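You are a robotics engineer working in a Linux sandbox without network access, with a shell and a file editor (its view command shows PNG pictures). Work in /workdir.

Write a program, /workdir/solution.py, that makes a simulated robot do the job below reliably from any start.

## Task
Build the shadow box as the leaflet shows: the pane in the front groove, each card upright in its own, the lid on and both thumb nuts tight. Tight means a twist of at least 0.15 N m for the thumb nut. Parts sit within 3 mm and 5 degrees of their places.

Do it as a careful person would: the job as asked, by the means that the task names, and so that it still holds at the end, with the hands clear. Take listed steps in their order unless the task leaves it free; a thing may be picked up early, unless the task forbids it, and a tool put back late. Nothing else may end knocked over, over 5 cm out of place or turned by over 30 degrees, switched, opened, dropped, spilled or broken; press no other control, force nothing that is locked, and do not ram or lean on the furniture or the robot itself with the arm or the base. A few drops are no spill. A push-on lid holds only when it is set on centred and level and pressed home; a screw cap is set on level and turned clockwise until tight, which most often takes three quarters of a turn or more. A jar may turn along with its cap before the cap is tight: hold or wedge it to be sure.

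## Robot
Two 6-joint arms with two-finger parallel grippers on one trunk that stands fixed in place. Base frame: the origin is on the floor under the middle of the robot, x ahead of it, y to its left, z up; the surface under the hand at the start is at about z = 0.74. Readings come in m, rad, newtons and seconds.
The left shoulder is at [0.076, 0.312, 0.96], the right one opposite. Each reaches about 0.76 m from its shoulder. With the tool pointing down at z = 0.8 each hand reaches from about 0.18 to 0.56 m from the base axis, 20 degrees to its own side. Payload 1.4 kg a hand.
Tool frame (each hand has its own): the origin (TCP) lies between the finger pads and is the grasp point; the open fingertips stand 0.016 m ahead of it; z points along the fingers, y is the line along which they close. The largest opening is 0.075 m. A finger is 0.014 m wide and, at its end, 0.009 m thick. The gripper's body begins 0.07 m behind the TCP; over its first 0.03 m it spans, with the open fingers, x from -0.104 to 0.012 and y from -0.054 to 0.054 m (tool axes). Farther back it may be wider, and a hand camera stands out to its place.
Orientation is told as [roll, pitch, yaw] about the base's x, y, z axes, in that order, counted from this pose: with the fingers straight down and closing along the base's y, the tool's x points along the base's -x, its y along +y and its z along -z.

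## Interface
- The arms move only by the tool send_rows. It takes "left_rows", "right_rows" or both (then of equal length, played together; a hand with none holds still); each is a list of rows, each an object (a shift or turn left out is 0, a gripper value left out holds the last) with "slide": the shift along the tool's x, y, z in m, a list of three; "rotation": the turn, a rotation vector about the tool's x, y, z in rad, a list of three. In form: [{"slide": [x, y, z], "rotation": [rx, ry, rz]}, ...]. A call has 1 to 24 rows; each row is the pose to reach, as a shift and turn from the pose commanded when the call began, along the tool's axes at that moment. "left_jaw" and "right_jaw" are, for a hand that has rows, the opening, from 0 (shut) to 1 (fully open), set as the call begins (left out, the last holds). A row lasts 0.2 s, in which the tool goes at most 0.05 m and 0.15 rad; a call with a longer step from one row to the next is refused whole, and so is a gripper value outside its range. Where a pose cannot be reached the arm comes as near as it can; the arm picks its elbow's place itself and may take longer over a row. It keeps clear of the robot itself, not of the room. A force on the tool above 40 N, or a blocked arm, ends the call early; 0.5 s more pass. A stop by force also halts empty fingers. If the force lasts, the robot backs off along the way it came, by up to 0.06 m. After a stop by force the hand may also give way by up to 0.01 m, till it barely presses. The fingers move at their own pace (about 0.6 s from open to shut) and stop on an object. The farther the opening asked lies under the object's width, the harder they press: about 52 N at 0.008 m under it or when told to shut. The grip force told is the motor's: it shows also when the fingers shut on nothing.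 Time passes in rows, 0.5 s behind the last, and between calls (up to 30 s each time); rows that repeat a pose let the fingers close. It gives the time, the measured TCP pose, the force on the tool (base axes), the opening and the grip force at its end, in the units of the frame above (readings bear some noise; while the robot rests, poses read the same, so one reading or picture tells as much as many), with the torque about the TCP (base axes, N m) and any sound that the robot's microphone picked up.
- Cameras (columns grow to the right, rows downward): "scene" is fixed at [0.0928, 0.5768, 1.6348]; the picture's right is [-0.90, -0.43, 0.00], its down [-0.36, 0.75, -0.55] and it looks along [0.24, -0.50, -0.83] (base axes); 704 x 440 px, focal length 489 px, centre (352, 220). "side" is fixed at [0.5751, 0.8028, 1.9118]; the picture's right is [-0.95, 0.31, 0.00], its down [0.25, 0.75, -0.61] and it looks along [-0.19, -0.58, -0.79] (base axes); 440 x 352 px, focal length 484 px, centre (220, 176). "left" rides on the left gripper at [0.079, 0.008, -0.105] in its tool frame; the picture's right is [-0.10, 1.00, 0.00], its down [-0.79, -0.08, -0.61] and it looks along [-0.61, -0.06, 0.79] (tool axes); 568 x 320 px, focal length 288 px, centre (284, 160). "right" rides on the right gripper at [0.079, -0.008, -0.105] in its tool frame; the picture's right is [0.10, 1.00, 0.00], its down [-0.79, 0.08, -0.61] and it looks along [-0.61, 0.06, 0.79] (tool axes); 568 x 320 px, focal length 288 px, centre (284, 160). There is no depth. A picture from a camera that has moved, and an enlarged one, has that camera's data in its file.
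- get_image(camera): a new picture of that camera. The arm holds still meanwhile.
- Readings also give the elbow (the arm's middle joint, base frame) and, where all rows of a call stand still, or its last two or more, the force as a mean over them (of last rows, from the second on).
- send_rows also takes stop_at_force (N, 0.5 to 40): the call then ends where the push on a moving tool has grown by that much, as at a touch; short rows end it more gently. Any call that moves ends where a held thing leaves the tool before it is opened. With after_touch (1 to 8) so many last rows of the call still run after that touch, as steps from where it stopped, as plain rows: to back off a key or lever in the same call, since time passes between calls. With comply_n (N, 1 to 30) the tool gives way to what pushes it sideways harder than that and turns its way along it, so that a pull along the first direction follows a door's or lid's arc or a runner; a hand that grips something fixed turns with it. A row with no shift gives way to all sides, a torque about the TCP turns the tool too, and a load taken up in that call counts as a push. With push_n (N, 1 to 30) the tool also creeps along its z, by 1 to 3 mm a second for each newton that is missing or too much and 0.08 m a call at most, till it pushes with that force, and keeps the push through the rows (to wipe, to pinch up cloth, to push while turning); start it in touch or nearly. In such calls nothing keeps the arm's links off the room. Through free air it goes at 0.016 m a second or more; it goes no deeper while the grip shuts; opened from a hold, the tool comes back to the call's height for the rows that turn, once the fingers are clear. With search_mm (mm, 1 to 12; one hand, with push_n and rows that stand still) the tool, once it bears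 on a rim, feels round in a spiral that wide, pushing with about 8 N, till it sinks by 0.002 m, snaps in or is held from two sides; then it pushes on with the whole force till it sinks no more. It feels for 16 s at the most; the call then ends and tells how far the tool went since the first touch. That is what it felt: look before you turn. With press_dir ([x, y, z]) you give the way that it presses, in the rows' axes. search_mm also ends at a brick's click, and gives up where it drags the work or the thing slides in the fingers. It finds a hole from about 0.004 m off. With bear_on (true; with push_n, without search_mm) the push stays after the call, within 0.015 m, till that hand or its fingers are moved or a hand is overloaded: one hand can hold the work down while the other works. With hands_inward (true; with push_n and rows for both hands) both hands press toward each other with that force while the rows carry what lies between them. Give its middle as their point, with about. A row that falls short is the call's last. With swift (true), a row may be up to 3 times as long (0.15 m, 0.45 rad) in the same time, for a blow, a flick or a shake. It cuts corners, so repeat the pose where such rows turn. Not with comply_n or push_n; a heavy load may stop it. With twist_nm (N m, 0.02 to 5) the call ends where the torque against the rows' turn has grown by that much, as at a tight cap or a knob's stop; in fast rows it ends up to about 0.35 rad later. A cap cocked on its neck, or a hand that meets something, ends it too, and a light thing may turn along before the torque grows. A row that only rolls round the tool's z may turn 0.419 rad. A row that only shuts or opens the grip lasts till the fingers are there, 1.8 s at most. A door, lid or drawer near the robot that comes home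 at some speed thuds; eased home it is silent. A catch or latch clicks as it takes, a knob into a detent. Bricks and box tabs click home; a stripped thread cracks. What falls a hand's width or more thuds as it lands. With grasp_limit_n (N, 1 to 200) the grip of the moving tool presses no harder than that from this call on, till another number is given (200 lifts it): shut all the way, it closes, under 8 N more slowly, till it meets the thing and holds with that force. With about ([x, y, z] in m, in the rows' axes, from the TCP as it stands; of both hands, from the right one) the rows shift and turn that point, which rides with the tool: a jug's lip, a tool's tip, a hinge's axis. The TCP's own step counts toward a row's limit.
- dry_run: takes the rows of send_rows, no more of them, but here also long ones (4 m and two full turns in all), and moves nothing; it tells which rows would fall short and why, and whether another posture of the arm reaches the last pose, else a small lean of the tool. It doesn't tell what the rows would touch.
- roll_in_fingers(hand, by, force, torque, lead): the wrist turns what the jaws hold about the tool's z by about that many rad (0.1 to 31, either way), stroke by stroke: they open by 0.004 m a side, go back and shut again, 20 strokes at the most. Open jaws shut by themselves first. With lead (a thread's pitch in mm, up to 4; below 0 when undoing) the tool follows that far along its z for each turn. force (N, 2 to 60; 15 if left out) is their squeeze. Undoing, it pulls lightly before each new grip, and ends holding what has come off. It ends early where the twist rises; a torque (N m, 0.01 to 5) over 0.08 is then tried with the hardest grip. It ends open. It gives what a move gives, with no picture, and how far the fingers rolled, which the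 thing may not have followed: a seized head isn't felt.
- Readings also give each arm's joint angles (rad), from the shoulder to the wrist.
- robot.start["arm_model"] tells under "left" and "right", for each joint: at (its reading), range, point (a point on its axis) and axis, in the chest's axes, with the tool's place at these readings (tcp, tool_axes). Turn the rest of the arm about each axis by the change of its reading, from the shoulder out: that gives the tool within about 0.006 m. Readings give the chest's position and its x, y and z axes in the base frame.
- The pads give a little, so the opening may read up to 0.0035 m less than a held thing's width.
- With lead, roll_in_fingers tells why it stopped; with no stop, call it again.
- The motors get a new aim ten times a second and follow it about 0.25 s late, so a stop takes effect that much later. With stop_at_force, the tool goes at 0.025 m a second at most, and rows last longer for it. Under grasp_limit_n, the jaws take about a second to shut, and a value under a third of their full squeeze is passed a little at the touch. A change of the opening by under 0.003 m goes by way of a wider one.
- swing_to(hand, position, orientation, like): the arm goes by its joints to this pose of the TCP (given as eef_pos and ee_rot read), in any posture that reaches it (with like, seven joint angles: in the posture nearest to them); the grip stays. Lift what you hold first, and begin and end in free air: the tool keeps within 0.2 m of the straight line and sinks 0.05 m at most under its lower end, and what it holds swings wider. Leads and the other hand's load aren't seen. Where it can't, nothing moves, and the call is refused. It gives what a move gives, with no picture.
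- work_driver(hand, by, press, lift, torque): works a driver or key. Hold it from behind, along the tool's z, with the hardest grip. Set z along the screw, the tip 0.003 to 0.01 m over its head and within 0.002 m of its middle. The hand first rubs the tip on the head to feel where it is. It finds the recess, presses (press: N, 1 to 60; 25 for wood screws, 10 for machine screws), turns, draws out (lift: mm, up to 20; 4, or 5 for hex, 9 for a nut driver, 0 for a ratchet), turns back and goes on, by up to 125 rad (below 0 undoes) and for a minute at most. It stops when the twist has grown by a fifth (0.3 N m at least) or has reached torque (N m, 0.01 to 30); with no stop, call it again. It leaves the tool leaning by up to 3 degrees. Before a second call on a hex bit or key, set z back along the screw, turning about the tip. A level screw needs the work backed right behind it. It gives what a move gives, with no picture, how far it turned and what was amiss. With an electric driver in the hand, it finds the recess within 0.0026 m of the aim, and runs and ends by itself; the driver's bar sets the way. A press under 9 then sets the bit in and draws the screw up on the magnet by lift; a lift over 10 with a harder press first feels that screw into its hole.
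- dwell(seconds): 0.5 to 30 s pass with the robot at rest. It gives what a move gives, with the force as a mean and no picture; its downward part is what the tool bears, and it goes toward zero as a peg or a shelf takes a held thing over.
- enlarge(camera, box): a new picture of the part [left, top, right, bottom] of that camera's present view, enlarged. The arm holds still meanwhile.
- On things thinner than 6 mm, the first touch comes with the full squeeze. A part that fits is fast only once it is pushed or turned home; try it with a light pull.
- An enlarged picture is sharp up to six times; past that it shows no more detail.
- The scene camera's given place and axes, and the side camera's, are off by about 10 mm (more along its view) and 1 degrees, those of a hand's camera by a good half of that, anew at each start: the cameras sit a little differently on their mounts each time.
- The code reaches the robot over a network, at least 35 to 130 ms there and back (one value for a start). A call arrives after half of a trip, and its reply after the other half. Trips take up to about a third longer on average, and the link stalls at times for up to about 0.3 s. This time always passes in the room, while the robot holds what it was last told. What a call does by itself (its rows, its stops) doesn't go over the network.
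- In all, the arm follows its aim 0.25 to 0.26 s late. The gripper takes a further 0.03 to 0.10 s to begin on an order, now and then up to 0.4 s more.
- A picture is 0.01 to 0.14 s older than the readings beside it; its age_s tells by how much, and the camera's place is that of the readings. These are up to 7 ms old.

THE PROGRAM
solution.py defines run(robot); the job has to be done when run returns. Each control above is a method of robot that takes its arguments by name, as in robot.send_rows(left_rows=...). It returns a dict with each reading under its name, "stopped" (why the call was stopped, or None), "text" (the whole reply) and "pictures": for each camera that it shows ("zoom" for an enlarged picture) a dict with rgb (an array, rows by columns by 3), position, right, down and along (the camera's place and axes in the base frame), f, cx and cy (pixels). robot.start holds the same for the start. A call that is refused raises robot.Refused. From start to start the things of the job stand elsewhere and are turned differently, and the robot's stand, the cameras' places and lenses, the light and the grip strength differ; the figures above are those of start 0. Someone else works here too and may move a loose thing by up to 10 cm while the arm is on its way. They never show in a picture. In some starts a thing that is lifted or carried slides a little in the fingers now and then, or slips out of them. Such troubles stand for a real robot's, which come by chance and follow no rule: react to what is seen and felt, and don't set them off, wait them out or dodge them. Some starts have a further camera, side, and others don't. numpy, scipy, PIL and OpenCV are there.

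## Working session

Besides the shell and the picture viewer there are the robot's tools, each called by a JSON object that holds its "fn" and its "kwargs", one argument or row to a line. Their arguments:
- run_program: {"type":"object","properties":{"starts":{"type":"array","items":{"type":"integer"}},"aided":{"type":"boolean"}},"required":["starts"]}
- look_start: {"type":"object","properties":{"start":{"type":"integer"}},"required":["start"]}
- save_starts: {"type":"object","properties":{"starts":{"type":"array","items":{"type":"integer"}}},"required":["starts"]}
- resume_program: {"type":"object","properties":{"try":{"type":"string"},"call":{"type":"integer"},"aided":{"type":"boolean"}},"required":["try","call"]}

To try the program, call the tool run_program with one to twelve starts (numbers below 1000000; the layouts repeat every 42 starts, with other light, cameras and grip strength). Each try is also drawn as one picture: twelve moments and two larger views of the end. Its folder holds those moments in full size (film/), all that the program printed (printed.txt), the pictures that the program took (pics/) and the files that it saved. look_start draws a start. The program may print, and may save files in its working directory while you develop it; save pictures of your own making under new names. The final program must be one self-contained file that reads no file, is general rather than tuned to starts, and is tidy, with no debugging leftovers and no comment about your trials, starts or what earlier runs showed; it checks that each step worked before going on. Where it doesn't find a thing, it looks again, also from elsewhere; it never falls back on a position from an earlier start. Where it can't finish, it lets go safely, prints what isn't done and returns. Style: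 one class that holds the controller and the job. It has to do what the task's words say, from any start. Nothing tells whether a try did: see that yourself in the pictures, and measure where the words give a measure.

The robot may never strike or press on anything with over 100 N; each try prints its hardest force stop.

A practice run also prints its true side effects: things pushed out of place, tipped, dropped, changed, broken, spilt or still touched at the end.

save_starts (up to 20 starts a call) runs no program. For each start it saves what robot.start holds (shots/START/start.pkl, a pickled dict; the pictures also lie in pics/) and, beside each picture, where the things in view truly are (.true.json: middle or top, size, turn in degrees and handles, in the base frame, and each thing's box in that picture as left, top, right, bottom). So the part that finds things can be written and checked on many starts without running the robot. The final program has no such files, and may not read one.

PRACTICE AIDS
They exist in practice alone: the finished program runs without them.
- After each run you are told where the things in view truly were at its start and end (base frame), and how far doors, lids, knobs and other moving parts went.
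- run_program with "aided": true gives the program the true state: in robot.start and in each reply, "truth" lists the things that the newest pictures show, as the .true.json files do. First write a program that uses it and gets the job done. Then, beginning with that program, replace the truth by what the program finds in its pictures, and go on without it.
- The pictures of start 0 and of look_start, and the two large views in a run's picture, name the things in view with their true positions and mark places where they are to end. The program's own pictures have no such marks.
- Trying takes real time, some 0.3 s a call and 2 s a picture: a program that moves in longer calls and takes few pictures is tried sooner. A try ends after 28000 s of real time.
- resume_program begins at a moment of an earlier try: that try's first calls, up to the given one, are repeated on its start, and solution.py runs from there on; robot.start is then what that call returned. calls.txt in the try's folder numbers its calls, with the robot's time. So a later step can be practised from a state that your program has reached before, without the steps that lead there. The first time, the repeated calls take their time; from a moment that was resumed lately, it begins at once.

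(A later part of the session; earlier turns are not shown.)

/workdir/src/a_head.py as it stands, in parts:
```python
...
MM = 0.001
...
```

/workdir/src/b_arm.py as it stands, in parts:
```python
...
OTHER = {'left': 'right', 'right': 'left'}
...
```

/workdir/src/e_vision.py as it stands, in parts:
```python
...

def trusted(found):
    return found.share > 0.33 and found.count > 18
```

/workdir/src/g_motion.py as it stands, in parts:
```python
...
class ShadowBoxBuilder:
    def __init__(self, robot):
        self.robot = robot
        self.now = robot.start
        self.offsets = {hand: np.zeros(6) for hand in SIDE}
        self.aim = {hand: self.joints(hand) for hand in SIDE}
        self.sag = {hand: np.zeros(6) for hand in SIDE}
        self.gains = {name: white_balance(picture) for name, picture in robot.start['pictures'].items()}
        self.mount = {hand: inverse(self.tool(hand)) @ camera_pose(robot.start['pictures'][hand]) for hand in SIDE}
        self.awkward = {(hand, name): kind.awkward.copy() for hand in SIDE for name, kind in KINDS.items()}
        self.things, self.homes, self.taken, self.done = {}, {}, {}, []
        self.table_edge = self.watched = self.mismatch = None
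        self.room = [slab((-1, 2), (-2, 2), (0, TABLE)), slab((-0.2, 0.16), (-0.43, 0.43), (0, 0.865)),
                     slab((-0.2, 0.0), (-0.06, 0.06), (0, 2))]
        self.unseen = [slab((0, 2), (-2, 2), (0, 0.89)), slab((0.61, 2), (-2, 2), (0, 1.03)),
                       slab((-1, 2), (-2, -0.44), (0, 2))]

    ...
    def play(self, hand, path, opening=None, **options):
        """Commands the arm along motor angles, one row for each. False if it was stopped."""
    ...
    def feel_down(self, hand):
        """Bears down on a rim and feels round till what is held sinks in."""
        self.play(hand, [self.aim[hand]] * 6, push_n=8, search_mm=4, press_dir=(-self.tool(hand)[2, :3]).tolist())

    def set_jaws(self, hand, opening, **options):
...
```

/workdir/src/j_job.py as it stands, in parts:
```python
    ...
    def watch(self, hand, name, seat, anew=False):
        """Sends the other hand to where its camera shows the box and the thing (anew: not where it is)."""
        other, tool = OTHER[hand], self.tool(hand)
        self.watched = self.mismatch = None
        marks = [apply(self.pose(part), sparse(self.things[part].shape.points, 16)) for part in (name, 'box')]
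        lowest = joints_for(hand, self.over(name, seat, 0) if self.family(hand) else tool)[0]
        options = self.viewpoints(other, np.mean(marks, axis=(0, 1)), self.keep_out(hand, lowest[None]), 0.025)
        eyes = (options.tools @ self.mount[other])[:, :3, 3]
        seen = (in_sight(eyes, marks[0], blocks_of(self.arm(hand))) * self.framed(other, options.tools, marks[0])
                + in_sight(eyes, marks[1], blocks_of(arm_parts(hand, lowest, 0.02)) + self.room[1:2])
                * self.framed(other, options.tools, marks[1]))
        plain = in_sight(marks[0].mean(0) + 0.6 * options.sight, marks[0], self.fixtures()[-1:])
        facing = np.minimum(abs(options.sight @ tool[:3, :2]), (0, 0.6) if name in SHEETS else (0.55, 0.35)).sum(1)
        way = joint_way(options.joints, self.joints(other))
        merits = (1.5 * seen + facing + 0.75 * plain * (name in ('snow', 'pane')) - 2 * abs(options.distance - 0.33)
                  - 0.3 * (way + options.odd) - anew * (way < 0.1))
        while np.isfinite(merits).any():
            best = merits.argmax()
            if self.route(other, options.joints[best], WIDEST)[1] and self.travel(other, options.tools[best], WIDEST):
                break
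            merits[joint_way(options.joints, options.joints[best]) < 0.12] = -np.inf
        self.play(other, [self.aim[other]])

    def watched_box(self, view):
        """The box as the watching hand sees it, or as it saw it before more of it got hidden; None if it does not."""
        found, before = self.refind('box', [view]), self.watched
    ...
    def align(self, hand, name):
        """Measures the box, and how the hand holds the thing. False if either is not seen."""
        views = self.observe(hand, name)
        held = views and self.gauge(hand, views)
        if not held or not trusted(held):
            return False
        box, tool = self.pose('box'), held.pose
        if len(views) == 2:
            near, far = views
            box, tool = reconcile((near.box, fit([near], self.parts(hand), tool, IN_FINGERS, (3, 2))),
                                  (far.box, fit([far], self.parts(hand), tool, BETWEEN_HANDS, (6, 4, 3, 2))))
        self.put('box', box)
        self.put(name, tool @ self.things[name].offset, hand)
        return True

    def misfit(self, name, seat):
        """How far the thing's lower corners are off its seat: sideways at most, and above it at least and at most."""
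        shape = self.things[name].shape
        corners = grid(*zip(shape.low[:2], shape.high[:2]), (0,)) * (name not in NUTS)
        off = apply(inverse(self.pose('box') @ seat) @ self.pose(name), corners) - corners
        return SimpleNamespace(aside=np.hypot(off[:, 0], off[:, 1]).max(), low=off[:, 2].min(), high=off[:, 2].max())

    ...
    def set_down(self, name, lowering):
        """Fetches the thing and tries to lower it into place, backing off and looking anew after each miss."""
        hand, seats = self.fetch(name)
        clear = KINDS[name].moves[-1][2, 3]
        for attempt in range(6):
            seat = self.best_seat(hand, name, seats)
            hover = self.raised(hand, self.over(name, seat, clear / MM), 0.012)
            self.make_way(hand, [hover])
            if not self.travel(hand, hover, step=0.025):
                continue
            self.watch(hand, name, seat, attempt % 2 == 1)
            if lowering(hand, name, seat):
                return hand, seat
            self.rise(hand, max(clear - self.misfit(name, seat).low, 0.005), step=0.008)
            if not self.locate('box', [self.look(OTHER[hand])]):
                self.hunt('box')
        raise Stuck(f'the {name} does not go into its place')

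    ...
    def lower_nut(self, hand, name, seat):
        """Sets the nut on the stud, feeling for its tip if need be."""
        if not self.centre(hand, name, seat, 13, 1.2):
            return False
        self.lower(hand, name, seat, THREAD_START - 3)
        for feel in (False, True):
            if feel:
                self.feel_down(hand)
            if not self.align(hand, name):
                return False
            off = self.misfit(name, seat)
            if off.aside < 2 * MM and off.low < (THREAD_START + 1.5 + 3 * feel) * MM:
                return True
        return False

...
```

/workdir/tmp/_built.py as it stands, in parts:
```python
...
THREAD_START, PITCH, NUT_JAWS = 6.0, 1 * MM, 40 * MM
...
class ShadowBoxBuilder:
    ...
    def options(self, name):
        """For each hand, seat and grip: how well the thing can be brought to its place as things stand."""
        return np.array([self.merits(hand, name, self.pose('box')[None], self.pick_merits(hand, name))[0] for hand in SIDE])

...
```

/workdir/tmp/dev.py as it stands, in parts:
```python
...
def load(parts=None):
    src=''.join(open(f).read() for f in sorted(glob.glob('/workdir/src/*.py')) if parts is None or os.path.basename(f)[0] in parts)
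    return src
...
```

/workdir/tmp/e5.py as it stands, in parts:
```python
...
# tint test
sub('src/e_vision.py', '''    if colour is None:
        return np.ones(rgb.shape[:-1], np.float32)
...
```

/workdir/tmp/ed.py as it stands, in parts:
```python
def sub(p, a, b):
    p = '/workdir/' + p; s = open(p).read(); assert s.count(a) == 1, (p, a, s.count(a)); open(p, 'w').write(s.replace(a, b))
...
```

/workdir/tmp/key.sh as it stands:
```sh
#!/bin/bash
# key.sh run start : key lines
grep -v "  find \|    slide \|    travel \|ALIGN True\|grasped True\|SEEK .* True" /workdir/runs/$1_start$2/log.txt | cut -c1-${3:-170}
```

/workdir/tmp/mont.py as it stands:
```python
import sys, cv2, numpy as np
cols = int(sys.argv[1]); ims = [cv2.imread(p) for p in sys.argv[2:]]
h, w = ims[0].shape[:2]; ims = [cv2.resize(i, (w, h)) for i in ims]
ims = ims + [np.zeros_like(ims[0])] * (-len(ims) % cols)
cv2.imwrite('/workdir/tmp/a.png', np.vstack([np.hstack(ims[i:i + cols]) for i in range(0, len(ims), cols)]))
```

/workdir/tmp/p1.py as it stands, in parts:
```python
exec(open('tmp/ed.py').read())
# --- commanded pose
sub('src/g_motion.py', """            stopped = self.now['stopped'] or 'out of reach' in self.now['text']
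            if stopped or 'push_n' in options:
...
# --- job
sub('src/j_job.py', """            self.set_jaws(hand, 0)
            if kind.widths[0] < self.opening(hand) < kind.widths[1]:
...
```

```bash
cd /workdir; for s in 316 308 306 319 294 296 301 304 320 322; do echo "== $s"; tmp/key.sh 040 $s 170 | grep -v "  roll .* False\|regrip\|==  \|INSPECT\|GRASP\|^ 4[3-9] \|TIGHTEN True\|torque grew\|swing_to | $" | head -24; done
```

```text
== 316
 60   126s   shoved, off [-7.2 -1.3 0.9][0.3 -0.4 -0.7] err [-9.4 -6.8 2.9] -1.7 tilt 0
437   817s   roll 0.77 True w 22.9 F [-0.3 1.8 0.0] T [-0.14 -0.29 -0.09]
443   832s   TIGHTEN False [3.6 1.5 4.8][0.3 1.0 27.9] true [0.1 -0.4 0.0] yaw -20.0 tilt 0 box [0.37, -0.1] 75.0
444   833s   roll 0.04 True w 23.0 F [3.4 4.6 4.3] T [-0.09 0.06 -0.24]
567  1126s   roll 0.98 True w 22.8 F [-0.3 1.3 0.8] T [-0.09 0.07 -0.13]
580  1155s DONE ['backing', 'sky', 'mountain', 'hill', 'village', 'fir', 'snow', 'pane', 'lid', 'first nut', 'second nut']
580  1155s end real 1838s cpu 270s
== 308
 62   156s   shoved, off [-6.3 2.8 2.0][0.1 0.4 0.1] err [10.1 2.4 4.0] 2.1 tilt 0
302   545s   ! send_rows | stopped in row 9 (left hand): the held thing left the tool; the commanded pose is now the measured one
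302   545s SLIPPED ['lid']
303   545s [{'name': 'frame lid', 'centre': [0.243, 0.157, 0.753], 'size': [0.178, 0.112, 0.026], 'yaw': -87.0, 'tilt': 0, 'foot_top_z': [0.74, 0.766]}]
305   548s HUNT lid
447   863s   roll 1.73 True w 22.9 F [-2.1 -2.8 0.0] T [-0.05 -0.11 -0.06]
453   880s   TIGHTEN False [2.1 1.7 4.2][0.4 0.9 29.7] true [1.0 -0.2 0.0] yaw -10.0 tilt 0 box [0.249, -0.035] -75.0
454   881s   roll 0.19 True w 22.8 F [0.9 3.1 2.0] T [0.06 -0.21 -0.12]
574  1160s   roll 2.14 True w 22.4 F [-2.2 -1.1 -0.5] T [0.03 -0.21 -0.05]
587  1192s DONE ['backing', 'sky', 'mountain', 'hill', 'village', 'fir', 'snow', 'pane', 'lid', 'first nut', 'second nut']
587  1192s end real 1869s cpu 263s
== 306
 61   124s   shoved, off [5.8 0.8 4.5][-0.2 0.9 0.3] err [-6.8 4.6 6.5] 1.3 tilt 0
399   632s   ! send_rows | stopped in row 2 (right hand): the force on the tool changed by as much as was asked; the commanded pose now lies on the row's line, as far alo
402   652s   ! send_rows | the right tool went since the first touch: [0.0, -0.0001, -0.0034]
501   877s   roll 1.97 True w 23.0 F [-2.8 -3.6 0.2] T [0.11 -0.10 -0.11]
514   909s   SEEK second nut False
514   909s HUNT second nut
532   945s   ! send_rows | stopped in row 3 (right hand): the force on the tool changed by as much as was asked; the commanded pose now lies on the row's line, as far alo
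535   965s   ! send_rows | the right tool went since the first touch: [0.0, -0.0005, -0.0023]
633  1189s   roll 1.10 True w 23.5 F [-0.1 -1.0 0.0] T [-0.17 -0.12 -0.06]
647  1220s DONE ['backing', 'sky', 'mountain', 'hill', 'village', 'fir', 'snow', 'pane', 'lid', 'first nut', 'second nut']
647  1220s end real 1985s cpu 280s
== 319
 61   127s   shoved, off [7.5 -3.0 2.5][-0.5 -0.5 -0.3] err [-5.9 -4.4 4.5] -0.3 tilt 0
308   544s   grasped False w 43.8
310   546s   grasped False w 43.8
450   849s   roll 1.73 True w 22.4 F [-4.1 -0.8 -0.2] T [0.05 -0.07 -0.09]
457   866s   TIGHTEN False [2.3 1.5 6.6][0.5 0.9 29.5] true [-0.1 -0.2 0.0] yaw -84.0 tilt 0 box [0.382, -0.07] 151.0
458   867s   roll 0.04 True w 22.7 F [3.4 2.5 3.3] T [0.05 0.07 -0.15]
467   884s   TIGHTEN False [2.5 2.1 7.3][0.4 0.9 32.0] true [-0.5 -1.1 0.0] yaw -92.0 tilt 0 box [0.382, -0.07] 151.0
468   885s   roll 0.13 True w 22.9 F [3.5 2.7 3.8] T [-0.01 0.11 -0.22]
594  1169s   roll 1.38 True w 22.6 F [-2.5 -0.6 0.0] T [-0.13 -0.08 -0.06]
610  1203s DONE ['backing', 'sky', 'mountain', 'hill', 'village', 'fir', 'snow', 'pane', 'lid', 'first nut', 'second nut']
610  1203s end real 1855s cpu 256s
== 294
 62   123s   shoved, off [-0.6 4.9 3.1][0.4 -0.6 -0.3] err [4.5 -6.3 5.1] -0.3 tilt 0
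272   458s   SEEK pane holder False
272   458s HUNT pane holder
447   803s   roll 1.35 True w 22.8 F [-0.9 1.7 0.0] T [-0.08 0.16 -0.06]
581  1102s   roll 1.71 True w 22.8 F [-3.5 -1.4 -0.1] T [-0.13 -0.04 -0.06]
588  1117s   ! swing_to | head pan, tilt: [-0.049, 1.075]
588  1117s   TIGHTEN False [3.4 0.5 6.4][0.6 0.8 28.6] true [-0.2 1.2 0.0] yaw -170.0 tilt 0 box [0.433, 0.025] 92.0
589  1118s   roll 0.04 True w 22.9 F [3.2 3.6 3.8] T [-0.07 0.12 -0.17]
598  1134s   ! swing_to | head pan, tilt: [-0.049, 1.075]
598  1134s   TIGHTEN False [2.1 1.1 7.8][0.9 0.7 31.4] true [-0.2 1.2 0.0] yaw -176.0 tilt 0 box [0.433, 0.025] 92.0
599  1135s   roll 0.11 True w 23.0 F [2.9 2.7 4.0] T [0.02 0.20 -0.16]
614  1162s DONE ['backing', 'sky', 'mountain', 'hill', 'village', 'fir', 'snow', 'pane', 'lid', 'first nut', 'second nut']
614  1162s end real 1794s cpu 245s
== 296
 59   110s   shoved, off [0.4 5.0 1.7][-0.6 0.2 -0.2] err [-4.7 -1.7 1.7] -0.3 tilt 0
 59   110s SHOVE box [-1.3 -4.1 0.0][0.0 0.0 67.3]
 75   140s   shoved, off [-4.8 -3.1 1.9][0.2 -0.2 -0.2] err [-4.6 -0.0 3.9] -0.2 tilt 0
351   559s   ! send_rows | stopped in row 4 (right hand): the force on the tool changed by as much as was asked; the commanded pose now lies on the row's line, as far alo
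480   834s   roll 2.18 True w 23.1 F [-2.1 1.6 -0.1] T [-0.10 -0.02 -0.04]
515   901s   ! send_rows | stopped in row 3 (right hand): the force on the tool changed by as much as was asked; the commanded pose now lies on the row's line, as far alo
518   922s   ! send_rows | the right tool went since the first touch: [-0.0001, -0.0003, 0.0]
524   931s   ! send_rows | heard: thud
538   957s HUNT second nut
570  1039s   ! send_rows | the right tool went since the first touch: [0.0048, 0.0, -0.0043]
576  1050s   ! send_rows | right hand out of reach, approached as far as the arm can: row 1 (row 1: the arm can't take that pose from this posture; short by 0.0 m and 0.0
669  1270s   roll 1.76 True w 22.9 F [-3.3 -0.5 0.5] T [-0.02 -0.05 -0.08]
683  1302s DONE ['backing', 'sky', 'mountain', 'hill', 'village', 'fir', 'snow', 'pane', 'lid', 'first nut', 'second nut']
683  1302s end real 2006s cpu 291s
== 301
 59   112s   shoved, off [1.3 3.4 0.2][-0.4 0.6 -0.7] err [-7.9 9.9 0.2] 1.2 tilt 0
 59   112s SHOVE box [12.7 19.1 0.0][0.0 0.0 41.9]
 76   144s   shoved, off [-6.2 -5.6 1.6][-0.2 -0.6 -0.9] err [-11.5 11.2 3.6] 1.1 tilt 0
284   480s   SEEK pane holder False
284   480s HUNT pane holder
453   849s   roll 2.19 True w 23.1 F [-2.2 -1.5 0.7] T [-0.03 -0.02 -0.09]
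583  1175s   roll 1.80 True w 23.0 F [-2.6 -0.8 -0.1] T [-0.07 0.00 -0.04]
590  1192s   TIGHTEN False [1.9 -0.3 6.5][0.9 -0.1 30.8] true [0.1 0.6 0.0] yaw -4.0 tilt 0 box [0.402, -0.067] 147.0
591  1193s   roll 0.16 True w 23.0 F [4.1 3.5 3.7] T [-0.05 0.07 -0.25]
606  1226s DONE ['backing', 'sky', 'mountain', 'hill', 'village', 'fir', 'snow', 'pane', 'lid', 'first nut', 'second nut']
606  1226s end real 1970s cpu 310s
== 304
 60   127s   ! send_rows | right hand out of reach, approached as far as the arm can: row 1 (row 1: the arm can't take that pose from this posture; short by 0.0 m and 0.0
 63   129s   shoved, off [6.6 -6.8 1.0][0.1 -0.0 0.5] err [-4.1 -7.8 3.0] -1.5 tilt 0
447   804s   roll 1.67 True w 22.9 F [1.6 1.9 0.7] T [-0.15 0.06 -0.04]
453   819s   TIGHTEN False [2.0 0.2 5.1][0.8 0.5 29.8] true [-0.1 -0.1 0.0] yaw -176.0 tilt 0 box [0.368, -0.066] 106.0
454   820s   roll 0.06 True w 22.9 F [2.2 2.9 3.1] T [-0.07 0.07 -0.21]
578  1097s   roll 2.24 True w 22.7 F [-3.1 -1.7 -0.3] T [0.05 -0.10 -0.06]
591  1128s DONE ['backing', 'sky', 'mountain', 'hill', 'village', 'fir', 'snow', 'pane', 'lid', 'first nut', 'second nut']
591  1128s end real 1797s cpu 244s
== 320
 63   134s   shoved, off [-8.2 -0.2 2.3][0.2 0.1 0.4] err [6.7 7.0 4.3] 0.4 tilt 0
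183   329s   ! send_rows | stopped in row 4 (right hand): the force on the tool changed by as much as was asked; the commanded pose now lies on the row's line, as far alo
354   597s   ! send_rows | stopped in row 5 (left hand): the force on the tool changed by as much as was asked; the commanded pose now lies on the row's line, as far alon
504   907s   roll 1.42 True w 22.8 F [-3.7 -0.9 -0.7] T [-0.05 -0.10 -0.10]
669  1242s   roll 1.38 True w 22.7 F [-3.0 4.0 -0.9] T [-0.10 -0.14 -0.18]
683  1274s DONE ['backing', 'sky', 'mountain', 'hill', 'village', 'fir', 'snow', 'pane', 'lid', 'first nut', 'second nut']
683  1274s end real 1960s cpu 281s
== 322
 61   121s   shoved, off [-4.3 -13.5 1.8][-0.1 0.4 0.2] err [-5.4 0.9 3.7] 0.2 tilt 0
362   605s   grasped False w 43.7
369   616s   ! send_rows | stopped in row 2 (left hand): the force on the tool changed by as much as was asked; the commanded pose now lies on the row's line, as far alon
370   617s   grasped False w 43.7
487   874s   roll 1.83 True w 22.8 F [-0.5 2.1 0.7] T [0.02 0.13 -0.08]
494   891s   TIGHTEN False [0.9 -0.5 5.1][0.8 0.4 29.5] true [0.0 0.0 0.0] yaw 119.0 tilt 0 box [0.454, 0.005] -90.0
495   892s   roll 0.23 True w 23.0 F [4.9 -2.5 3.8] T [0.22 0.12 -0.29]
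515   928s   ! send_rows | heard: thud stopped in row 10 (right hand): the held thing left the tool; the commanded pose is now the measured one
515   928s SLIPPED ['second nut']
516   928s [{'name': 'thumb nut', 'centre': [0.454, 0.085, 0.874], 'size': [0.026, 0.026, 0.014], 'yaw': 106.0, 'tilt': 0, 'foot_top_z': [0.867, 0.881]}, {'name': 'thumb 
518   931s HUNT second nut
674  1236s   roll 1.20 True w 23.0 F [3.3 2.7 3.3] T [-0.06 0.02 -0.02]
680  1250s   TIGHTEN False [1.6 2.5 7.0][-0.1 1.4 29.4] true [-0.1 0.2 0.0] yaw 143.0 tilt 0 box [0.459, 0.003] -87.0
681  1250s   roll 0.03 True w 22.6 F [4.6 4.2 4.0] T [-0.17 0.32 -0.20]
695  1280s DONE ['backing', 'sky', 'mountain', 'hill', 'village', 'fir', 'snow', 'pane', 'lid', 'first nut', 'second nut']
695  1280s end real 2059s cpu 314s
```

```bash
cd /workdir; sed -n '/before lid/,/grasped True/p' runs/040_start319/log.txt | cut -c1-190; echo; sed -n '/before lid/,/grasped True/p' runs/040_start322/log.txt | cut -c1-190; echo; sed -n '/before pane/,/grasped True/p' runs/040_start294/log.txt | cut -c1-190; echo; sed -n '/before pane/,/grasped True/p' runs/040_start301/log.txt | cut -c1-190; echo;  sed -n '/before second/,/grasped True/p' runs/040_start306/log.txt | cut -c1-190; python tmp/mont.py 2 runs/040_start294/f272_paneholder.jpg runs/040_start301/f284_paneholder.jpg runs/040_start306/f514_secondnut.jpg runs/040_start319/f308_lid.jpg runs/040_start322/f362_lid.jpg runs/040_start322/f368_lid.jpg
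```

```text
305   535s ==  before lid real 1082s cpu 178s
305   535s GRASP lid left [-0 -3 26] tilt 12
306   539s     travel r [0.379 -0.224 1.234] left [-0.5 0.4 1.3] room 0.54 free 100 w 74.7
307   544s     travel l [0.244 0.092 0.821] left [2.1 -0.1 -2.5] room 0.64 free 16 w 43.8
308   544s   find lid [308] share 0.05 n 17 [1.2 -0.9 0.8][-0.4 0.0 0.5] 0.1s
308   544s   find lid [308] share 0.53 n 195 [32.8 -9.2 0.9][0.7 0.1 0.3] 0.2s
308   544s   grasped False w 43.8
308   544s GRASP lid left [-0 -3 26] tilt 12
309   546s     travel l [0.257 0.124 0.822] left [1.0 0.7 1.1] room 0.64 free 39 w 43.8
310   546s   find lid [310] share 0.20 n 77 [-2.0 -7.5 -1.0][-1.3 0.2 0.3] 0.1s
310   546s   find lid [310] share 0.56 n 207 [34.6 -6.9 0.4][-0.2 0.0 0.3] 0.2s
310   546s   grasped False w 43.8
310   546s GRASP lid left [-0 -3 26] tilt 12
311   547s     travel l [0.266 0.158 0.822] left [0.8 -0.1 0.4] room 0.65 free 40 w 43.8
312   547s   find lid [312] share 0.63 n 218 [1.1 0.3 -0.0][0.1 0.5 0.1] 0.1s
313   549s     slide l [0.7 1.3 -30.6] left [0.2 -1.4 1.3][0.5 -0.4 0.3] F [-0.7 0.8 0.1] w 43.8
314   551s     slide l [-0.6 -1.4 -25.2] left [0.3 -1.1 0.2][0.1 0.1 0.2] F [-0.1 0.3 0.5] w 43.8
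315   552s   grasped True w 15.1

322   542s ==  before lid real 1236s cpu 208s
322   542s GRASP lid left [0 5 25] tilt -20
323   547s     travel r [0.378 -0.218 1.233] left [-0.8 -0.8 -1.8] room 0.54 free 100 w 75.2
324   549s     travel l [0.312 0.159 0.822] left [0.5 1.6 0.3] room 0.71 free 27 w 43.7
325   549s   find lid [325] share 0.69 n 202 [-1.6 0.1 -1.8][0.2 0.7 -0.3] 0.1s
326   551s     slide l [0.5 0.4 -32.5] left [-0.5 -0.0 0.6][0.2 -0.1 0.1] F [-1.1 -1.2 0.5] w 43.7
327   553s     slide l [0.7 -0.1 -24.4] left [0.2 0.1 0.6][-0.2 0.2 0.0] F [0.0 -0.1 1.8] w 43.7
328   554s   grasped True w 15.2

270   451s ==  before pane real 946s cpu 155s
270   451s GRASP pane right [11 -0 98] tilt -42
271   458s     travel r [0.362 -0.243 0.899] left [-1.5 -0.8 -2.0] room 0.42 free 40 w 28.5
272   458s   find pane holder [272] share 0.00 n 0 [0.0 0.0 0.0][0.0 0.0 0.0] 0.0s
272   458s   find pane holder [272] share 0.01 n 1 [-37.0 -25.4 0.2][0.3 -0.4 -8.7] 0.2s
272   458s   find pane holder [272] share 0.08 n 31 [-119.9 -53.4 0.0][0.1 -0.6 56.1] 0.3s
272   458s   find pane holder [272] share 0.08 n 32 [-119.7 -53.2 0.3][0.2 -0.6 56.1] 0.1s
272   458s   SEEK pane holder False
272   458s HUNT pane holder
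273   463s     travel r [0.432 -0.282 0.895] left [-0.8 -0.2 0.3] room 0.43 free 42 w 75.3
275   464s   find pane holder [275] share 0.73 n 438 [-0.1 -1.9 -0.1][-0.1 -0.3 -0.0] 0.3s
275   464s   find pane holder [275] share 0.73 n 439 [-0.1 -1.9 -0.1][-0.2 -0.3 0.0] 0.1s
275   464s   SEEK pane holder True
276   467s     travel r [0.361 -0.242 0.899] left [1.7 1.0 1.7] room 0.43 free 36 w 28.3
277   468s     slide r [1.7 1.0 -29.3] left [-0.4 -0.4 1.6][-0.0 -0.3 -0.4] F [-0.8 1.1 1.0] w 28.3
278   470s     slide r [0.5 1.3 -25.0] left [0.4 -0.8 -0.1][0.2 0.1 0.1] F [2.0 0.1 0.5] w 28.3
279   471s   grasped True w 1.6

282   474s ==  before pane real 1017s cpu 161s
282   474s GRASP pane right [-14 -0 98] tilt -42
283   480s     travel r [0.406 -0.276 0.898] left [2.8 -0.8 0.0] room 0.52 free 37 w 28.1
284   480s   find pane holder [284] share 0.00 n 0 [0.0 0.0 0.0][0.0 0.0 0.0] 0.0s
284   480s   find pane holder [284] share 0.00 n 0 [-41.6 4.0 1.4][0.1 -0.2 -9.0] 0.1s
284   480s   find pane holder [284] share 0.08 n 22 [-117.3 -112.1 1.3][0.1 -0.1 -60.2] 0.3s
284   480s   find pane holder [284] share 0.08 n 23 [-117.3 -111.9 1.7][0.2 -0.1 -60.1] 0.1s
284   480s   SEEK pane holder False
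284   480s HUNT pane holder
285   485s     travel r [0.452 -0.322 0.904] left [-0.6 -0.4 -0.1] room 0.48 free 40 w 75.0
287   486s   find pane holder [287] share 0.65 n 392 [0.8 -0.7 0.5][-0.2 -0.1 -0.1] 0.4s
287   486s   find pane holder [287] share 0.65 n 391 [0.8 -0.8 0.4][-0.3 -0.1 -0.1] 0.1s
287   486s   SEEK pane holder True
288   489s     travel r [0.405 -0.276 0.898] left [0.1 0.7 2.9] room 0.52 free 35 w 27.9
289   491s     slide r [0.1 0.7 -28.1] left [0.4 -1.0 1.5][0.3 -0.3 -0.2] F [0.3 -0.2 0.6] w 27.9
290   492s     slide r [1.1 0.5 -25.4] left [-1.1 -1.0 0.4][0.1 -0.1 -0.1] F [-0.6 0.2 1.3] w 27.9
291   494s   grasped True w 1.6

512   899s ==  before second nut real 1649s cpu 236s
512   899s GRASP second nut right [5 0 19] tilt 17
513   909s     travel r [0.186 -0.186 0.814] left [3.5 -1.2 -1.3] room 0.52 free 11 w 44.3
514   909s   find second nut [514] share 0.00 n 0 [-0.0 0.0 -0.1][0.1 0.1 0.0] 0.1s
514   909s   find second nut [514] share 0.00 n 0 [-40.6 -39.3 0.0][0.0 0.0 0.0] 0.1s
514   909s   find second nut [514] share 0.00 n 0 [-138.2 -133.8 -0.1][0.1 0.1 0.0] 0.0s
514   909s   find second nut [514] share 0.00 n 0 [-138.2 -133.8 -0.1][0.1 0.1 0.0] 0.0s
514   909s   SEEK second nut False
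514   909s HUNT second nut
515   914s     travel r [0.248 -0.176 0.853] left [0.8 1.8 2.2] room 0.19 free 40 w 74.9
517   915s   find second nut [517] share 0.65 n 58 [-3.3 -0.3 1.8][-0.0 0.2 -0.1] 0.3s
517   915s   find second nut [517] share 0.67 n 61 [-3.0 0.0 2.5][-0.1 0.4 -0.1] 0.1s
517   915s   SEEK second nut True
518   919s     travel r [0.183 -0.187 0.816] left [0.2 -2.8 -0.3] room 0.51 free 11 w 43.8
519   921s     slide r [0.2 -2.8 -31.3] left [-0.8 -1.9 0.4][0.2 -0.3 -0.7] F [-0.9 -0.9 1.0] w 43.8
520   923s     slide r [0.6 -1.9 -24.6] left [-0.2 -1.5 -0.5][0.1 -0.0 -0.3] F [-1.0 -0.9 2.2] w 43.8
521   924s   grasped True w 24.5[ WARN:0@0.035] global loadsave.cpp:275 findDecoder imread_('runs/040_start322/f362_lid.jpg'): can't open/read file: check file path/integrity
[ WARN:0@0.037] global loadsave.cpp:275 findDecoder imread_('runs/040_start322/f368_lid.jpg'): can't open/read file: check file path/integrity
Traceback (most recent call last):
  File "/workdir/tmp/mont.py", line 3, in <module>
    h, w = ims[0].shape[:2]; ims = [cv2.resize(i, (w, h)) for i in ims]
                                    ~~~~~~~~~~^^^^^^^^^^^
cv2.error: OpenCV(4.12.0) /io/opencv/modules/imgproc/src/resize.cpp:4208: error: (-215:Assertion failed) !ssize.empty() in function 'resize'
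```

```bash
cd /workdir; grep -n "" runs/040_start322/log.txt | awk '$2>=352 && $2<=380' | cut -c1-190;  python tmp/mont.py 2 runs/040_start294/f272_paneholder.jpg runs/040_start301/f284_paneholder.jpg runs/040_start306/f514_secondnut.jpg runs/040_start319/f308_lid.jpg runs/040_start319/f310_lid.jpg runs/040_start319/f312_lid.jpg
```

```text
250:206   353s     slide l [0.4 -0.2 -41.7] left [1.2 0.2 1.8][0.1 0.2 -0.1] F [-1.7 1.0 0.5] w 1.5
251:208   356s     slide l [0.0 0.0 60.0] left [-0.8 -0.6 -1.8][-0.2 -0.1 0.0] F [-0.4 -0.6 -2.1] w 15.5
252:210   356s   find box [209] share 0.64 n 890 [-3.0 1.6 0.4][0.6 1.0 0.3] 0.7s
253:210   356s   find box [210] share 0.63 n 626 [-0.3 -0.3 -0.1][0.0 0.3 0.1] 0.4s
254:210   356s   find village [210, 209] share 0.65 n 304 [0.0 -0.3 0.1][0.1 -0.4 -0.3] 0.2s
255:210   356s   find village [210, 209] share 0.65 n 305 [0.0 -0.3 0.1][0.1 -0.4 -0.3] 0.2s
256:210   356s   find village [210, 209] share 0.29 n 150 [0.1 -0.9 9.0][-0.7 0.4 -0.2] 0.2s
257:210   356s   find village [210, 209] share 0.24 n 128 [-0.5 -0.5 16.1][-0.7 0.8 -0.3] 0.2s
258:210   356s   INSPECT village [0.7 -0.4 0.6] true [1.0 0.0 0.0] yaw -90.0 tilt 0 box [0.452, 0.003] -90.0
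259:210   356s ==  before fir real 832s cpu 138s
260:210   356s GRASP fir right [-8 0 100] tilt -30
261:211   362s     travel r [0.472 -0.323 0.900] left [1.8 -0.5 -1.0] room 0.56 free 40 w 27.8
262:212   362s   find pane holder [212] share 0.64 n 267 [1.7 -0.1 -1.1][0.3 0.1 -0.2] 0.2s
263:213   364s     slide r [1.7 -2.4 -33.2] left [-0.4 1.2 0.9][-0.1 0.0 0.1] F [-0.1 -0.3 1.6] w 27.8
264:214   365s     slide r [1.4 -0.3 -24.6] left [0.5 0.2 0.1][-0.0 0.0 -0.1] F [-0.9 0.4 1.4] w 27.8
265:215   367s   grasped True w 1.6
266:216   369s     slide r [0.0 0.0 130.0] left [-1.5 -1.4 -1.7][0.1 0.0 0.1] F [-1.9 -0.3 -1.7] w 1.6
267:217   372s     travel l [0.377 0.223 1.228] left [-0.2 0.6 -1.0] room 0.54 free 100 w 74.5
268:218   378s     travel r [0.428 -0.001 0.994] left [0.6 0.9 0.1] room 0.27 free 24 w 1.6
```

View /workdir/tmp/a.png

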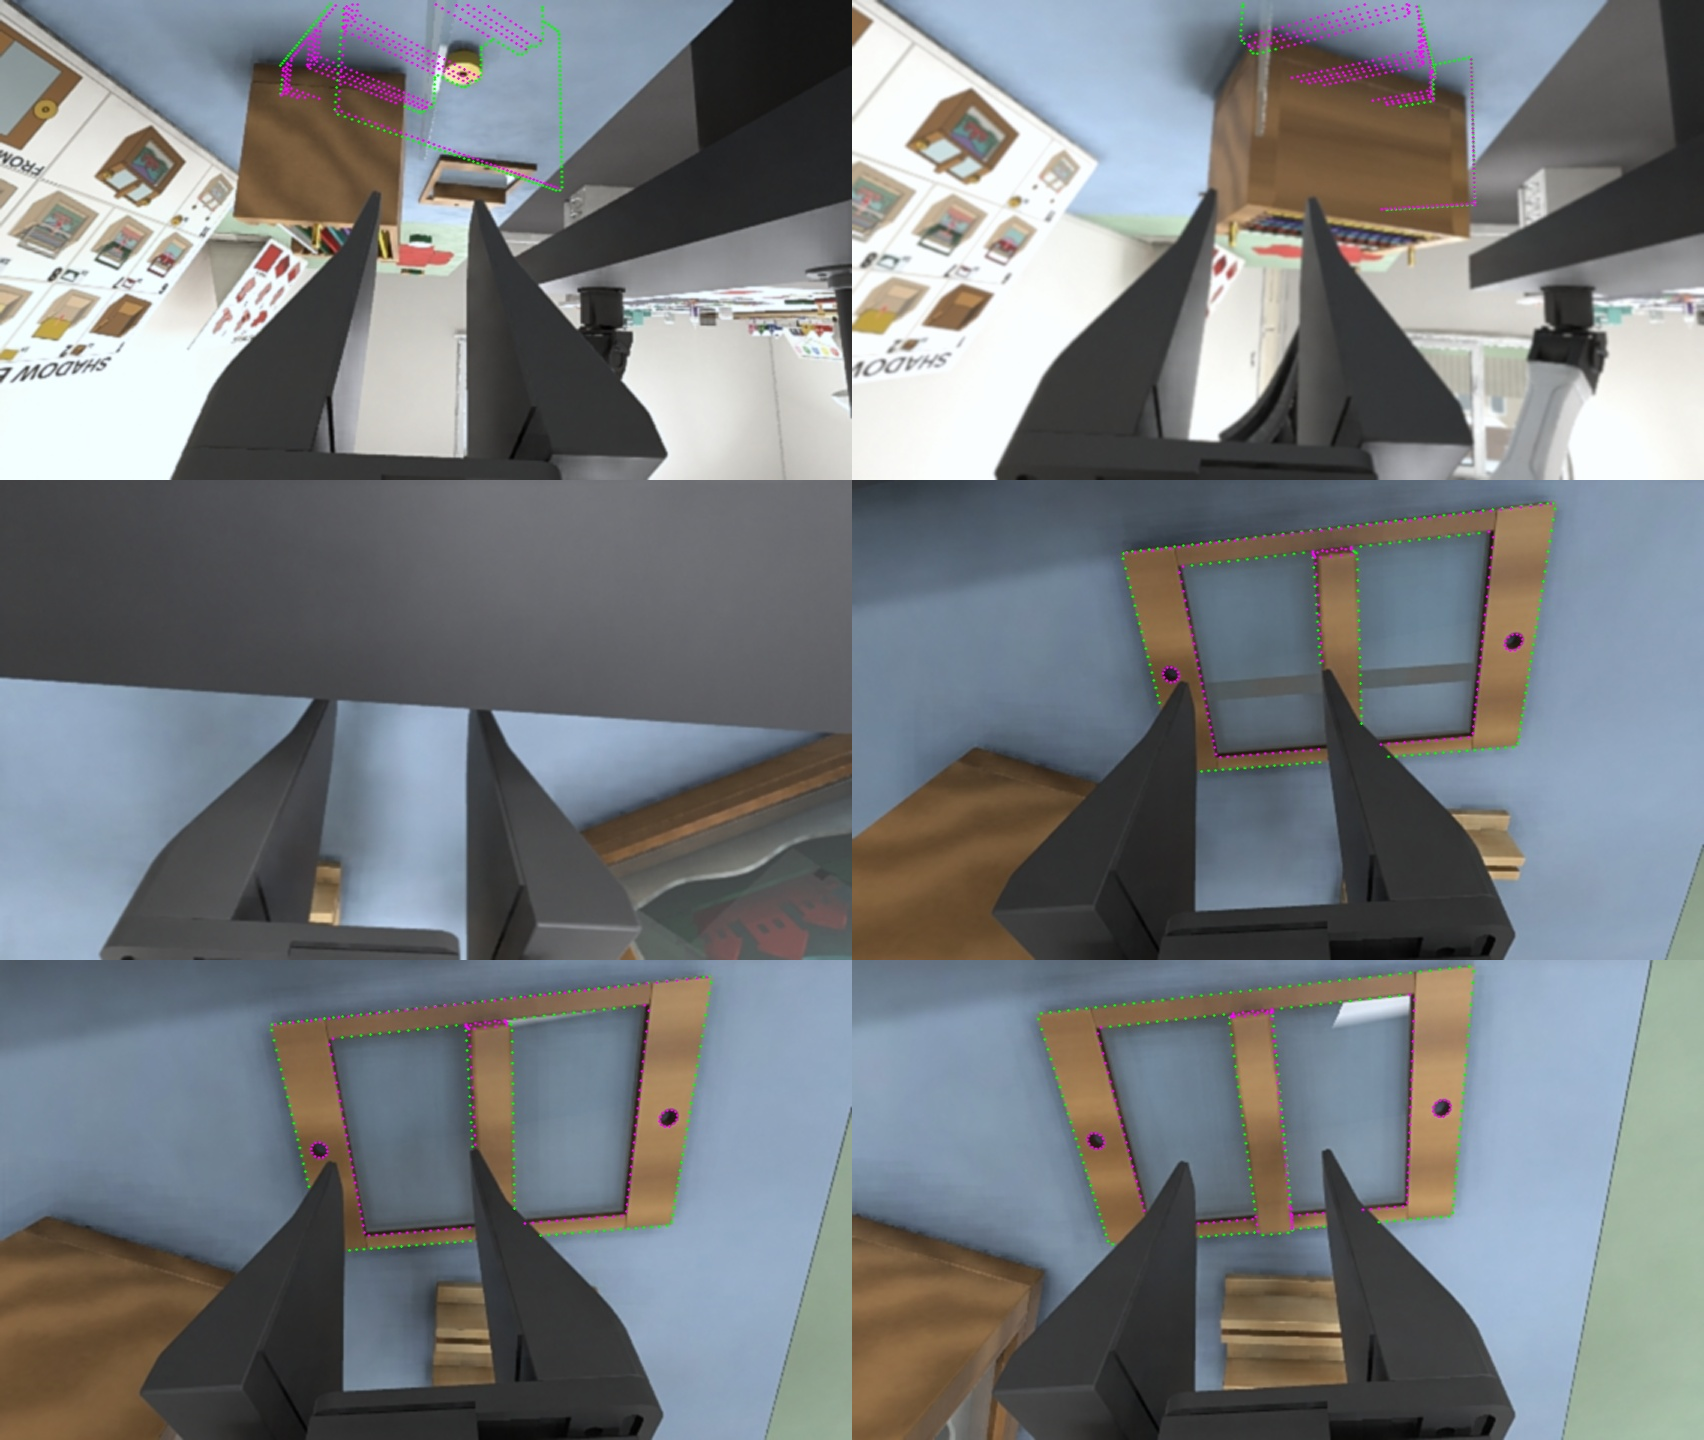

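```bash
cd /workdir; sed -n '/before first/,/grasped True/p' runs/040_start322/log.txt | cut -c1-190 | head -40; python - <<'E'
exec(open('tmp/ed.py').read())
sub('src/g_motion.py','''        """Bears down on a rim and feels round till what is held sinks in."""
        self.play(hand, [self.aim[hand]] * 6, push_n=8, search_mm=4, press_dir=(-self.tool(hand)[2, :3]).tolist())
''','''        """Bears down on a rim and feels round for a way in. True if what is held has sunk since it first touched."""
        self.play(hand, [self.aim[hand]] * 6, push_n=8, search_mm=5, press_dir=(-self.tool(hand)[2, :3]).tolist())
        return self.now.get(f'the {hand} tool went since the first touch', (0, 0, 0))[2] < -1.5 * MM
''')
sub('src/j_job.py','''            if feel:
                self.feel_down(hand)
            if not self.align(hand, name):
                return False
            off = self.misfit(name, seat)
            if off.aside < 2 * MM and off.low < (THREAD_START + 1.5 + 3 * feel) * MM:
                return True
''','''            sunk = feel and self.feel_down(hand)
            if feel and not sunk or not self.align(hand, name):
                return False
            off = self.misfit(name, seat)
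            if off.aside < (2 + sunk) * MM and off.low < (THREAD_START + 1.3 + 3 * sunk) * MM:
                return True
''')
sub('src/e_vision.py','''def trusted(found):
    return found.share > 0.33 and found.count > 18''','''def trusted(found, opaque=True):
    return found.share > (0.33 if opaque else 0.2) and found.count > 18''')
sub('src/j_job.py',"if not held or not trusted(held):","if not (held and trusted(held, self.things[name].shape.opaque)):")
sub('src/j_job.py','''        """Sends the other hand to where its camera shows the box and the thing (anew: not where it is)."""
        other, tool = OTHER[hand], self.tool(hand)
        self.watched = self.mismatch = None
''','''        """Sends the other hand to where its camera shows the box and the thing (anew: not where it has looked from)."""
        other, tool = OTHER[hand], self.tool(hand)
        self.watched = self.mismatch = None
        self.vantages = self.vantages if anew else []
''')
sub('src/j_job.py','''        merits = (1.5 * seen + facing + 0.75 * plain * (name in ('snow', 'pane')) - 2 * abs(options.distance - 0.33)
                  - 0.3 * (way + options.odd) - anew * (way < 0.1))
''','''        stale = sum(np.maximum(1 - np.linalg.norm(eyes - eye, axis=1) / 0.14, 0) for eye in self.vantages)
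        merits = (1.5 * seen + facing + 0.75 * plain * (name in ('snow', 'pane')) - 2 * abs(options.distance - 0.33)
                  - 0.3 * (way + options.odd) - 0.7 * stale)
''')
sub('src/j_job.py','''        self.play(other, [self.aim[other]])

    def watched_box''','''        self.play(other, [self.aim[other]])
        self.vantages.append((self.tool(other) @ self.mount[other])[:3, 3])

    def watched_box''')
sub('src/j_job.py',"self.watch(hand, name, seat, attempt % 2 == 1)","self.watch(hand, name, seat, attempt > 0)")
sub('src/g_motion.py',"self.things, self.homes, self.taken, self.done = {}, {}, {}, []","self.things, self.homes, self.taken, self.done, self.vantages = {}, {}, {}, [], []")
E
```

```text
347   581s ==  before first nut real 1317s cpu 221s
347   581s GRASP first nut left [0 0 19] tilt -0
348   586s     travel r [0.331 -0.368 1.178] left [-0.4 -0.6 -1.5] room 0.54 free 56 w 75.2
349   591s     travel l [0.348 -0.100 0.814] left [-0.2 0.3 -0.3] room 0.08 free 16 w 44.0
350   591s   find first nut [350] share 0.45 n 40 [0.5 -2.4 2.1][0.2 0.2 -1.2] 0.1s
350   591s   find first nut [350] share 0.45 n 41 [0.5 -2.4 2.0][0.2 0.2 -1.1] 0.2s
351   593s     slide l [5.6 -9.3 -29.2] left [-3.1 2.8 -0.5][0.2 0.0 0.4] F [0.2 -1.6 -1.2] w 44.0
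352   594s     slide l [2.3 -3.5 0.5] left [-4.5 3.8 -1.5][-0.0 -0.3 0.0] F [-1.1 2.1 1.4] w 44.0
353   595s     slide l [3.0 -5.1 1.5] left [-7.1 5.9 -5.3][-0.8 -1.0 0.1] F [-0.2 0.2 0.8] w 44.0
354   596s     slide l [4.7 -8.1 5.1] left [-7.5 6.9 -6.4][-1.0 -1.1 0.0] F [-1.3 1.5 1.3] w 44.0
355   597s     slide l [5.7 -8.7 -17.9] left [-9.2 7.5 -3.5][-1.4 -2.0 0.0] F [-1.6 -0.7 8.0] w 44.0
356   598s     slide l [6.0 -10.4 3.0] left [-9.5 8.2 -4.0][-1.3 -2.3 0.0] F [-0.6 -2.9 11.3] w 44.0
357   599s     slide l [6.5 -10.9 3.4] left [-9.3 8.4 -5.1][-1.4 -2.2 -0.1] F [-2.3 -2.5 14.8] w 44.0
358   599s     slide l [6.8 -10.8 4.5] left [-9.9 8.9 -5.7][-1.5 -2.4 -0.1] F [-3.2 -0.1 17.0] w 43.8
359   600s     slide l [7.2 -11.5 5.1] left [-10.9 9.0 -6.2][-1.4 -2.6 0.0] F [-2.5 -2.6 21.3] w 43.8
362   605s     slide l [-5.2 7.1 55.0] left [-4.9 10.3 -29.6][-4.6 -2.4 -0.3] F [-1.7 2.7 0.9] w 43.7
362   605s   grasped False w 43.7
362   605s GRASP first nut left [0 -0 20] tilt -0
363   610s     travel l [0.354 -0.110 0.817] left [2.6 -1.3 26.8] room 0.03 free 17 w 43.7
364   610s   find first nut [364] share 0.10 n 9 [-2.5 -0.3 -1.8][0.0 -0.1 0.1] 0.1s
364   610s   find first nut [364] share 0.45 n 40 [-12.1 -1.8 -0.6][-0.0 -0.0 0.3] 0.2s
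365   612s     slide l [-9.5 -3.3 -4.7] left [-0.5 0.1 -23.1][-3.8 2.7 0.1] F [1.3 -1.1 1.9] w 43.7
366   612s     slide l [0.6 -1.6 23.0] left [0.3 -2.6 -21.6][-3.1 2.1 -0.1] F [2.4 -4.3 -1.0] w 43.7
367   613s     slide l [1.1 1.5 21.7] left [-1.4 -3.0 -17.9][-2.2 1.4 -0.0] F [2.4 -4.1 -0.6] w 43.7
368   614s     slide l [-0.9 2.3 18.0] left [-1.9 -3.6 -13.9][-1.6 1.2 0.0] F [1.8 -3.6 -1.0] w 43.7
369   616s   ! send_rows | stopped in row 2 (left hand): the force on the tool changed by as much as was asked; the commanded pose now lies on the row's line, as far along as the tool got
369   616s     slide l [-1.6 3.2 -9.9] left [-3.0 -5.5 -0.8][-0.8 0.5 -0.0] F [-2.1 3.7 1.1] w 43.7
370   617s     slide l [0.0 0.0 55.0] left [-3.3 -6.1 -11.6][-0.8 0.7 -0.1] F [1.4 -3.1 -0.8] w 43.7
370   617s   grasped False w 43.7
370   617s GRASP first nut left [1 4 19] tilt -13
371   621s     travel l [0.343 -0.108 0.816] left [-5.4 7.1 5.2] room 0.43 free 12 w 43.7
372   621s   find first nut [372] share 0.60 n 56 [6.8 1.7 3.3][-0.2 0.0 -0.1] 0.1s
373   622s     slide l [1.4 8.9 -22.5] left [4.2 -5.0 -6.0][0.0 -0.1 -0.2] F [1.0 -2.2 0.1] w 43.7
374   623s     slide l [-4.0 6.3 4.9] left [5.1 -5.1 -3.3][0.2 0.1 -0.2] F [3.7 -4.1 -0.2] w 43.7
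375   624s     slide l [-4.1 6.5 2.0] left [5.6 -4.5 -0.2][0.5 0.6 -0.3] F [1.7 -4.0 -1.1] w 43.7
376   625s     slide l [-3.5 6.2 -1.2] left [4.4 -3.8 -0.2][0.5 0.4 -0.3] F [0.6 0.6 -1.0] w 43.7
377   626s     slide l [-3.1 4.9 -24.9] left [4.2 -2.0 3.3][0.5 0.6 0.1] F [0.2 -1.1 0.6] w 43.7
378   627s     slide l [-1.4 3.6 -4.3] left [2.8 -1.2 1.0][0.1 0.2 0.2] F [-3.4 2.0 1.7] w 43.7
379   628s     slide l [-0.8 2.6 -1.6] left [2.4 -1.0 0.6][0.2 0.3 0.1] F [0.8 -2.1 1.4] w 43.7
380   628s     slide l [-0.7 2.4 -1.1] left [1.0 -1.1 -0.8][0.1 0.3 0.0] F [1.5 -4.2 0.5] w 43.7
```

```bash
cd /workdir; python - <<'E'
import pickle,numpy as np
np.set_printoptions(precision=3,suppress=True,linewidth=200)
st,calls=pickle.load(open('runs/040_start322/dump.pkl','rb'))[:2]
print(st[347]['offsets']['left'], st[347]['sag']['left'])
for c in calls:
    if 349<=c[0]<=381 and 'left_joint angles' in c[3]: print(c[0],np.array(c[3]['left_joint angles']),c[3]['left_eef_pos'],c[3]['stopped'], [l for l in c[3]['text'].split('\n') if 'lean' in l or 'short' in l])
E
```

```text
[-0.02   0.009  0.002  0.046 -0.037 -0.08 ] [-0.001  0.001 -0.004 -0.002  0.004  0.002]
349 [ 1.025  1.262  0.     0.469  1.344  1.611 -0.628] [0.3489, -0.1132, 0.8199] None []
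351 [ 1.026  1.388  0.     0.333  1.36   1.609 -0.644] [0.3524, -0.1192, 0.7896] None []
352 [ 1.026  1.377  0.     0.36   1.351  1.609 -0.651] [0.3515, -0.1177, 0.7883] None []
353 [ 1.025  1.407  0.     0.316  1.384  1.607 -0.651] [0.3505, -0.1148, 0.7855] None []
354 [ 1.026  1.393  0.     0.349  1.368  1.607 -0.651] [0.3489, -0.1142, 0.7836] None []
355 [ 1.026  1.45   0.     0.319  1.358  1.611 -0.651] [0.3487, -0.1123, 0.7627] None []
356 [ 1.028  1.44   0.     0.342  1.347  1.616 -0.649] [0.3485, -0.1119, 0.7623] None []
357 [ 1.028  1.443  0.     0.34   1.347  1.614 -0.651] [0.3483, -0.1119, 0.7617] None []
358 [ 1.028  1.44   0.     0.349  1.344  1.614 -0.651] [0.348, -0.1116, 0.7609] None []
359 [ 1.028  1.424  0.     0.384  1.326  1.618 -0.649] [0.3471, -0.1107, 0.7599] None []
360 [ 1.026  1.426  0.     0.38   1.319  1.621 -0.656] [0.3506, -0.1112, 0.7599] None []
361 [ 1.023  1.429  0.     0.372  1.302  1.639 -0.663] [0.3572, -0.114, 0.7608] None []
362 [ 1.023  1.379  0.     0.38   1.429  1.609 -0.667] [0.3416, -0.0965, 0.7865] None []
363 [ 1.04   1.072  0.     0.937  1.162  1.588 -2.009] [0.3553, -0.1185, 0.7964] None []
365 [ 1.063  1.08   0.     1.037  1.047  1.599 -2.005] [0.3451, -0.1211, 0.7688] None []
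366 [ 1.068  1.07   0.     1.052  1.026  1.602 -2.004] [0.3448, -0.1235, 0.7701] None []
367 [ 1.066  1.052  0.     1.073  1.005  1.604 -2.004] [0.3463, -0.1251, 0.7744] None []
368 [ 1.065  1.038  0.     1.084  0.997  1.602 -2.004] [0.3476, -0.1253, 0.7777] None []
369 [ 1.066  1.049  0.     1.11   0.942  1.606 -2.004] [0.3486, -0.128, 0.7682] stopped in row 2 (left hand): the force on the tool changed by as much as was asked; the commanded pose now lies on the row's line, as far along as the tool got []
370 [ 1.065  1.042  0.     0.944  1.133  1.602 -2.007] [0.3513, -0.133, 0.8101] None []
371 [ 0.993  1.03   0.     0.923  0.967  1.454 -0.684] [0.3487, -0.1273, 0.8158] None []
373 [ 0.979  1.063  0.     0.97   0.885  1.447 -0.686] [0.3541, -0.1258, 0.789] None []
374 [ 0.979  1.054  0.     0.976  0.883  1.447 -0.686] [0.3543, -0.1257, 0.7916] None []
375 [ 0.979  1.035  0.     1.     0.869  1.445 -0.686] [0.3541, -0.1253, 0.7949] None []
376 [ 0.979  1.031  0.     1.009  0.866  1.447 -0.686] [0.3533, -0.1237, 0.7939] None []
377 [ 0.979  1.049  0.     1.059  0.796  1.445 -0.679] [0.3521, -0.1222, 0.7742] None []
378 [ 0.979  1.058  0.     1.052  0.803  1.445 -0.679] [0.3517, -0.1215, 0.7717] None []
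379 [ 0.979  1.056  0.     1.058  0.798  1.445 -0.681] [0.3514, -0.1214, 0.7707] None []
380 [ 0.977  1.056  0.     1.065  0.792  1.443 -0.684] [0.3513, -0.121, 0.7695] None []
381 [ 0.977  1.056  0.     1.066  0.789  1.438 -0.684] [0.3509, -0.1209, 0.7688] None []
```

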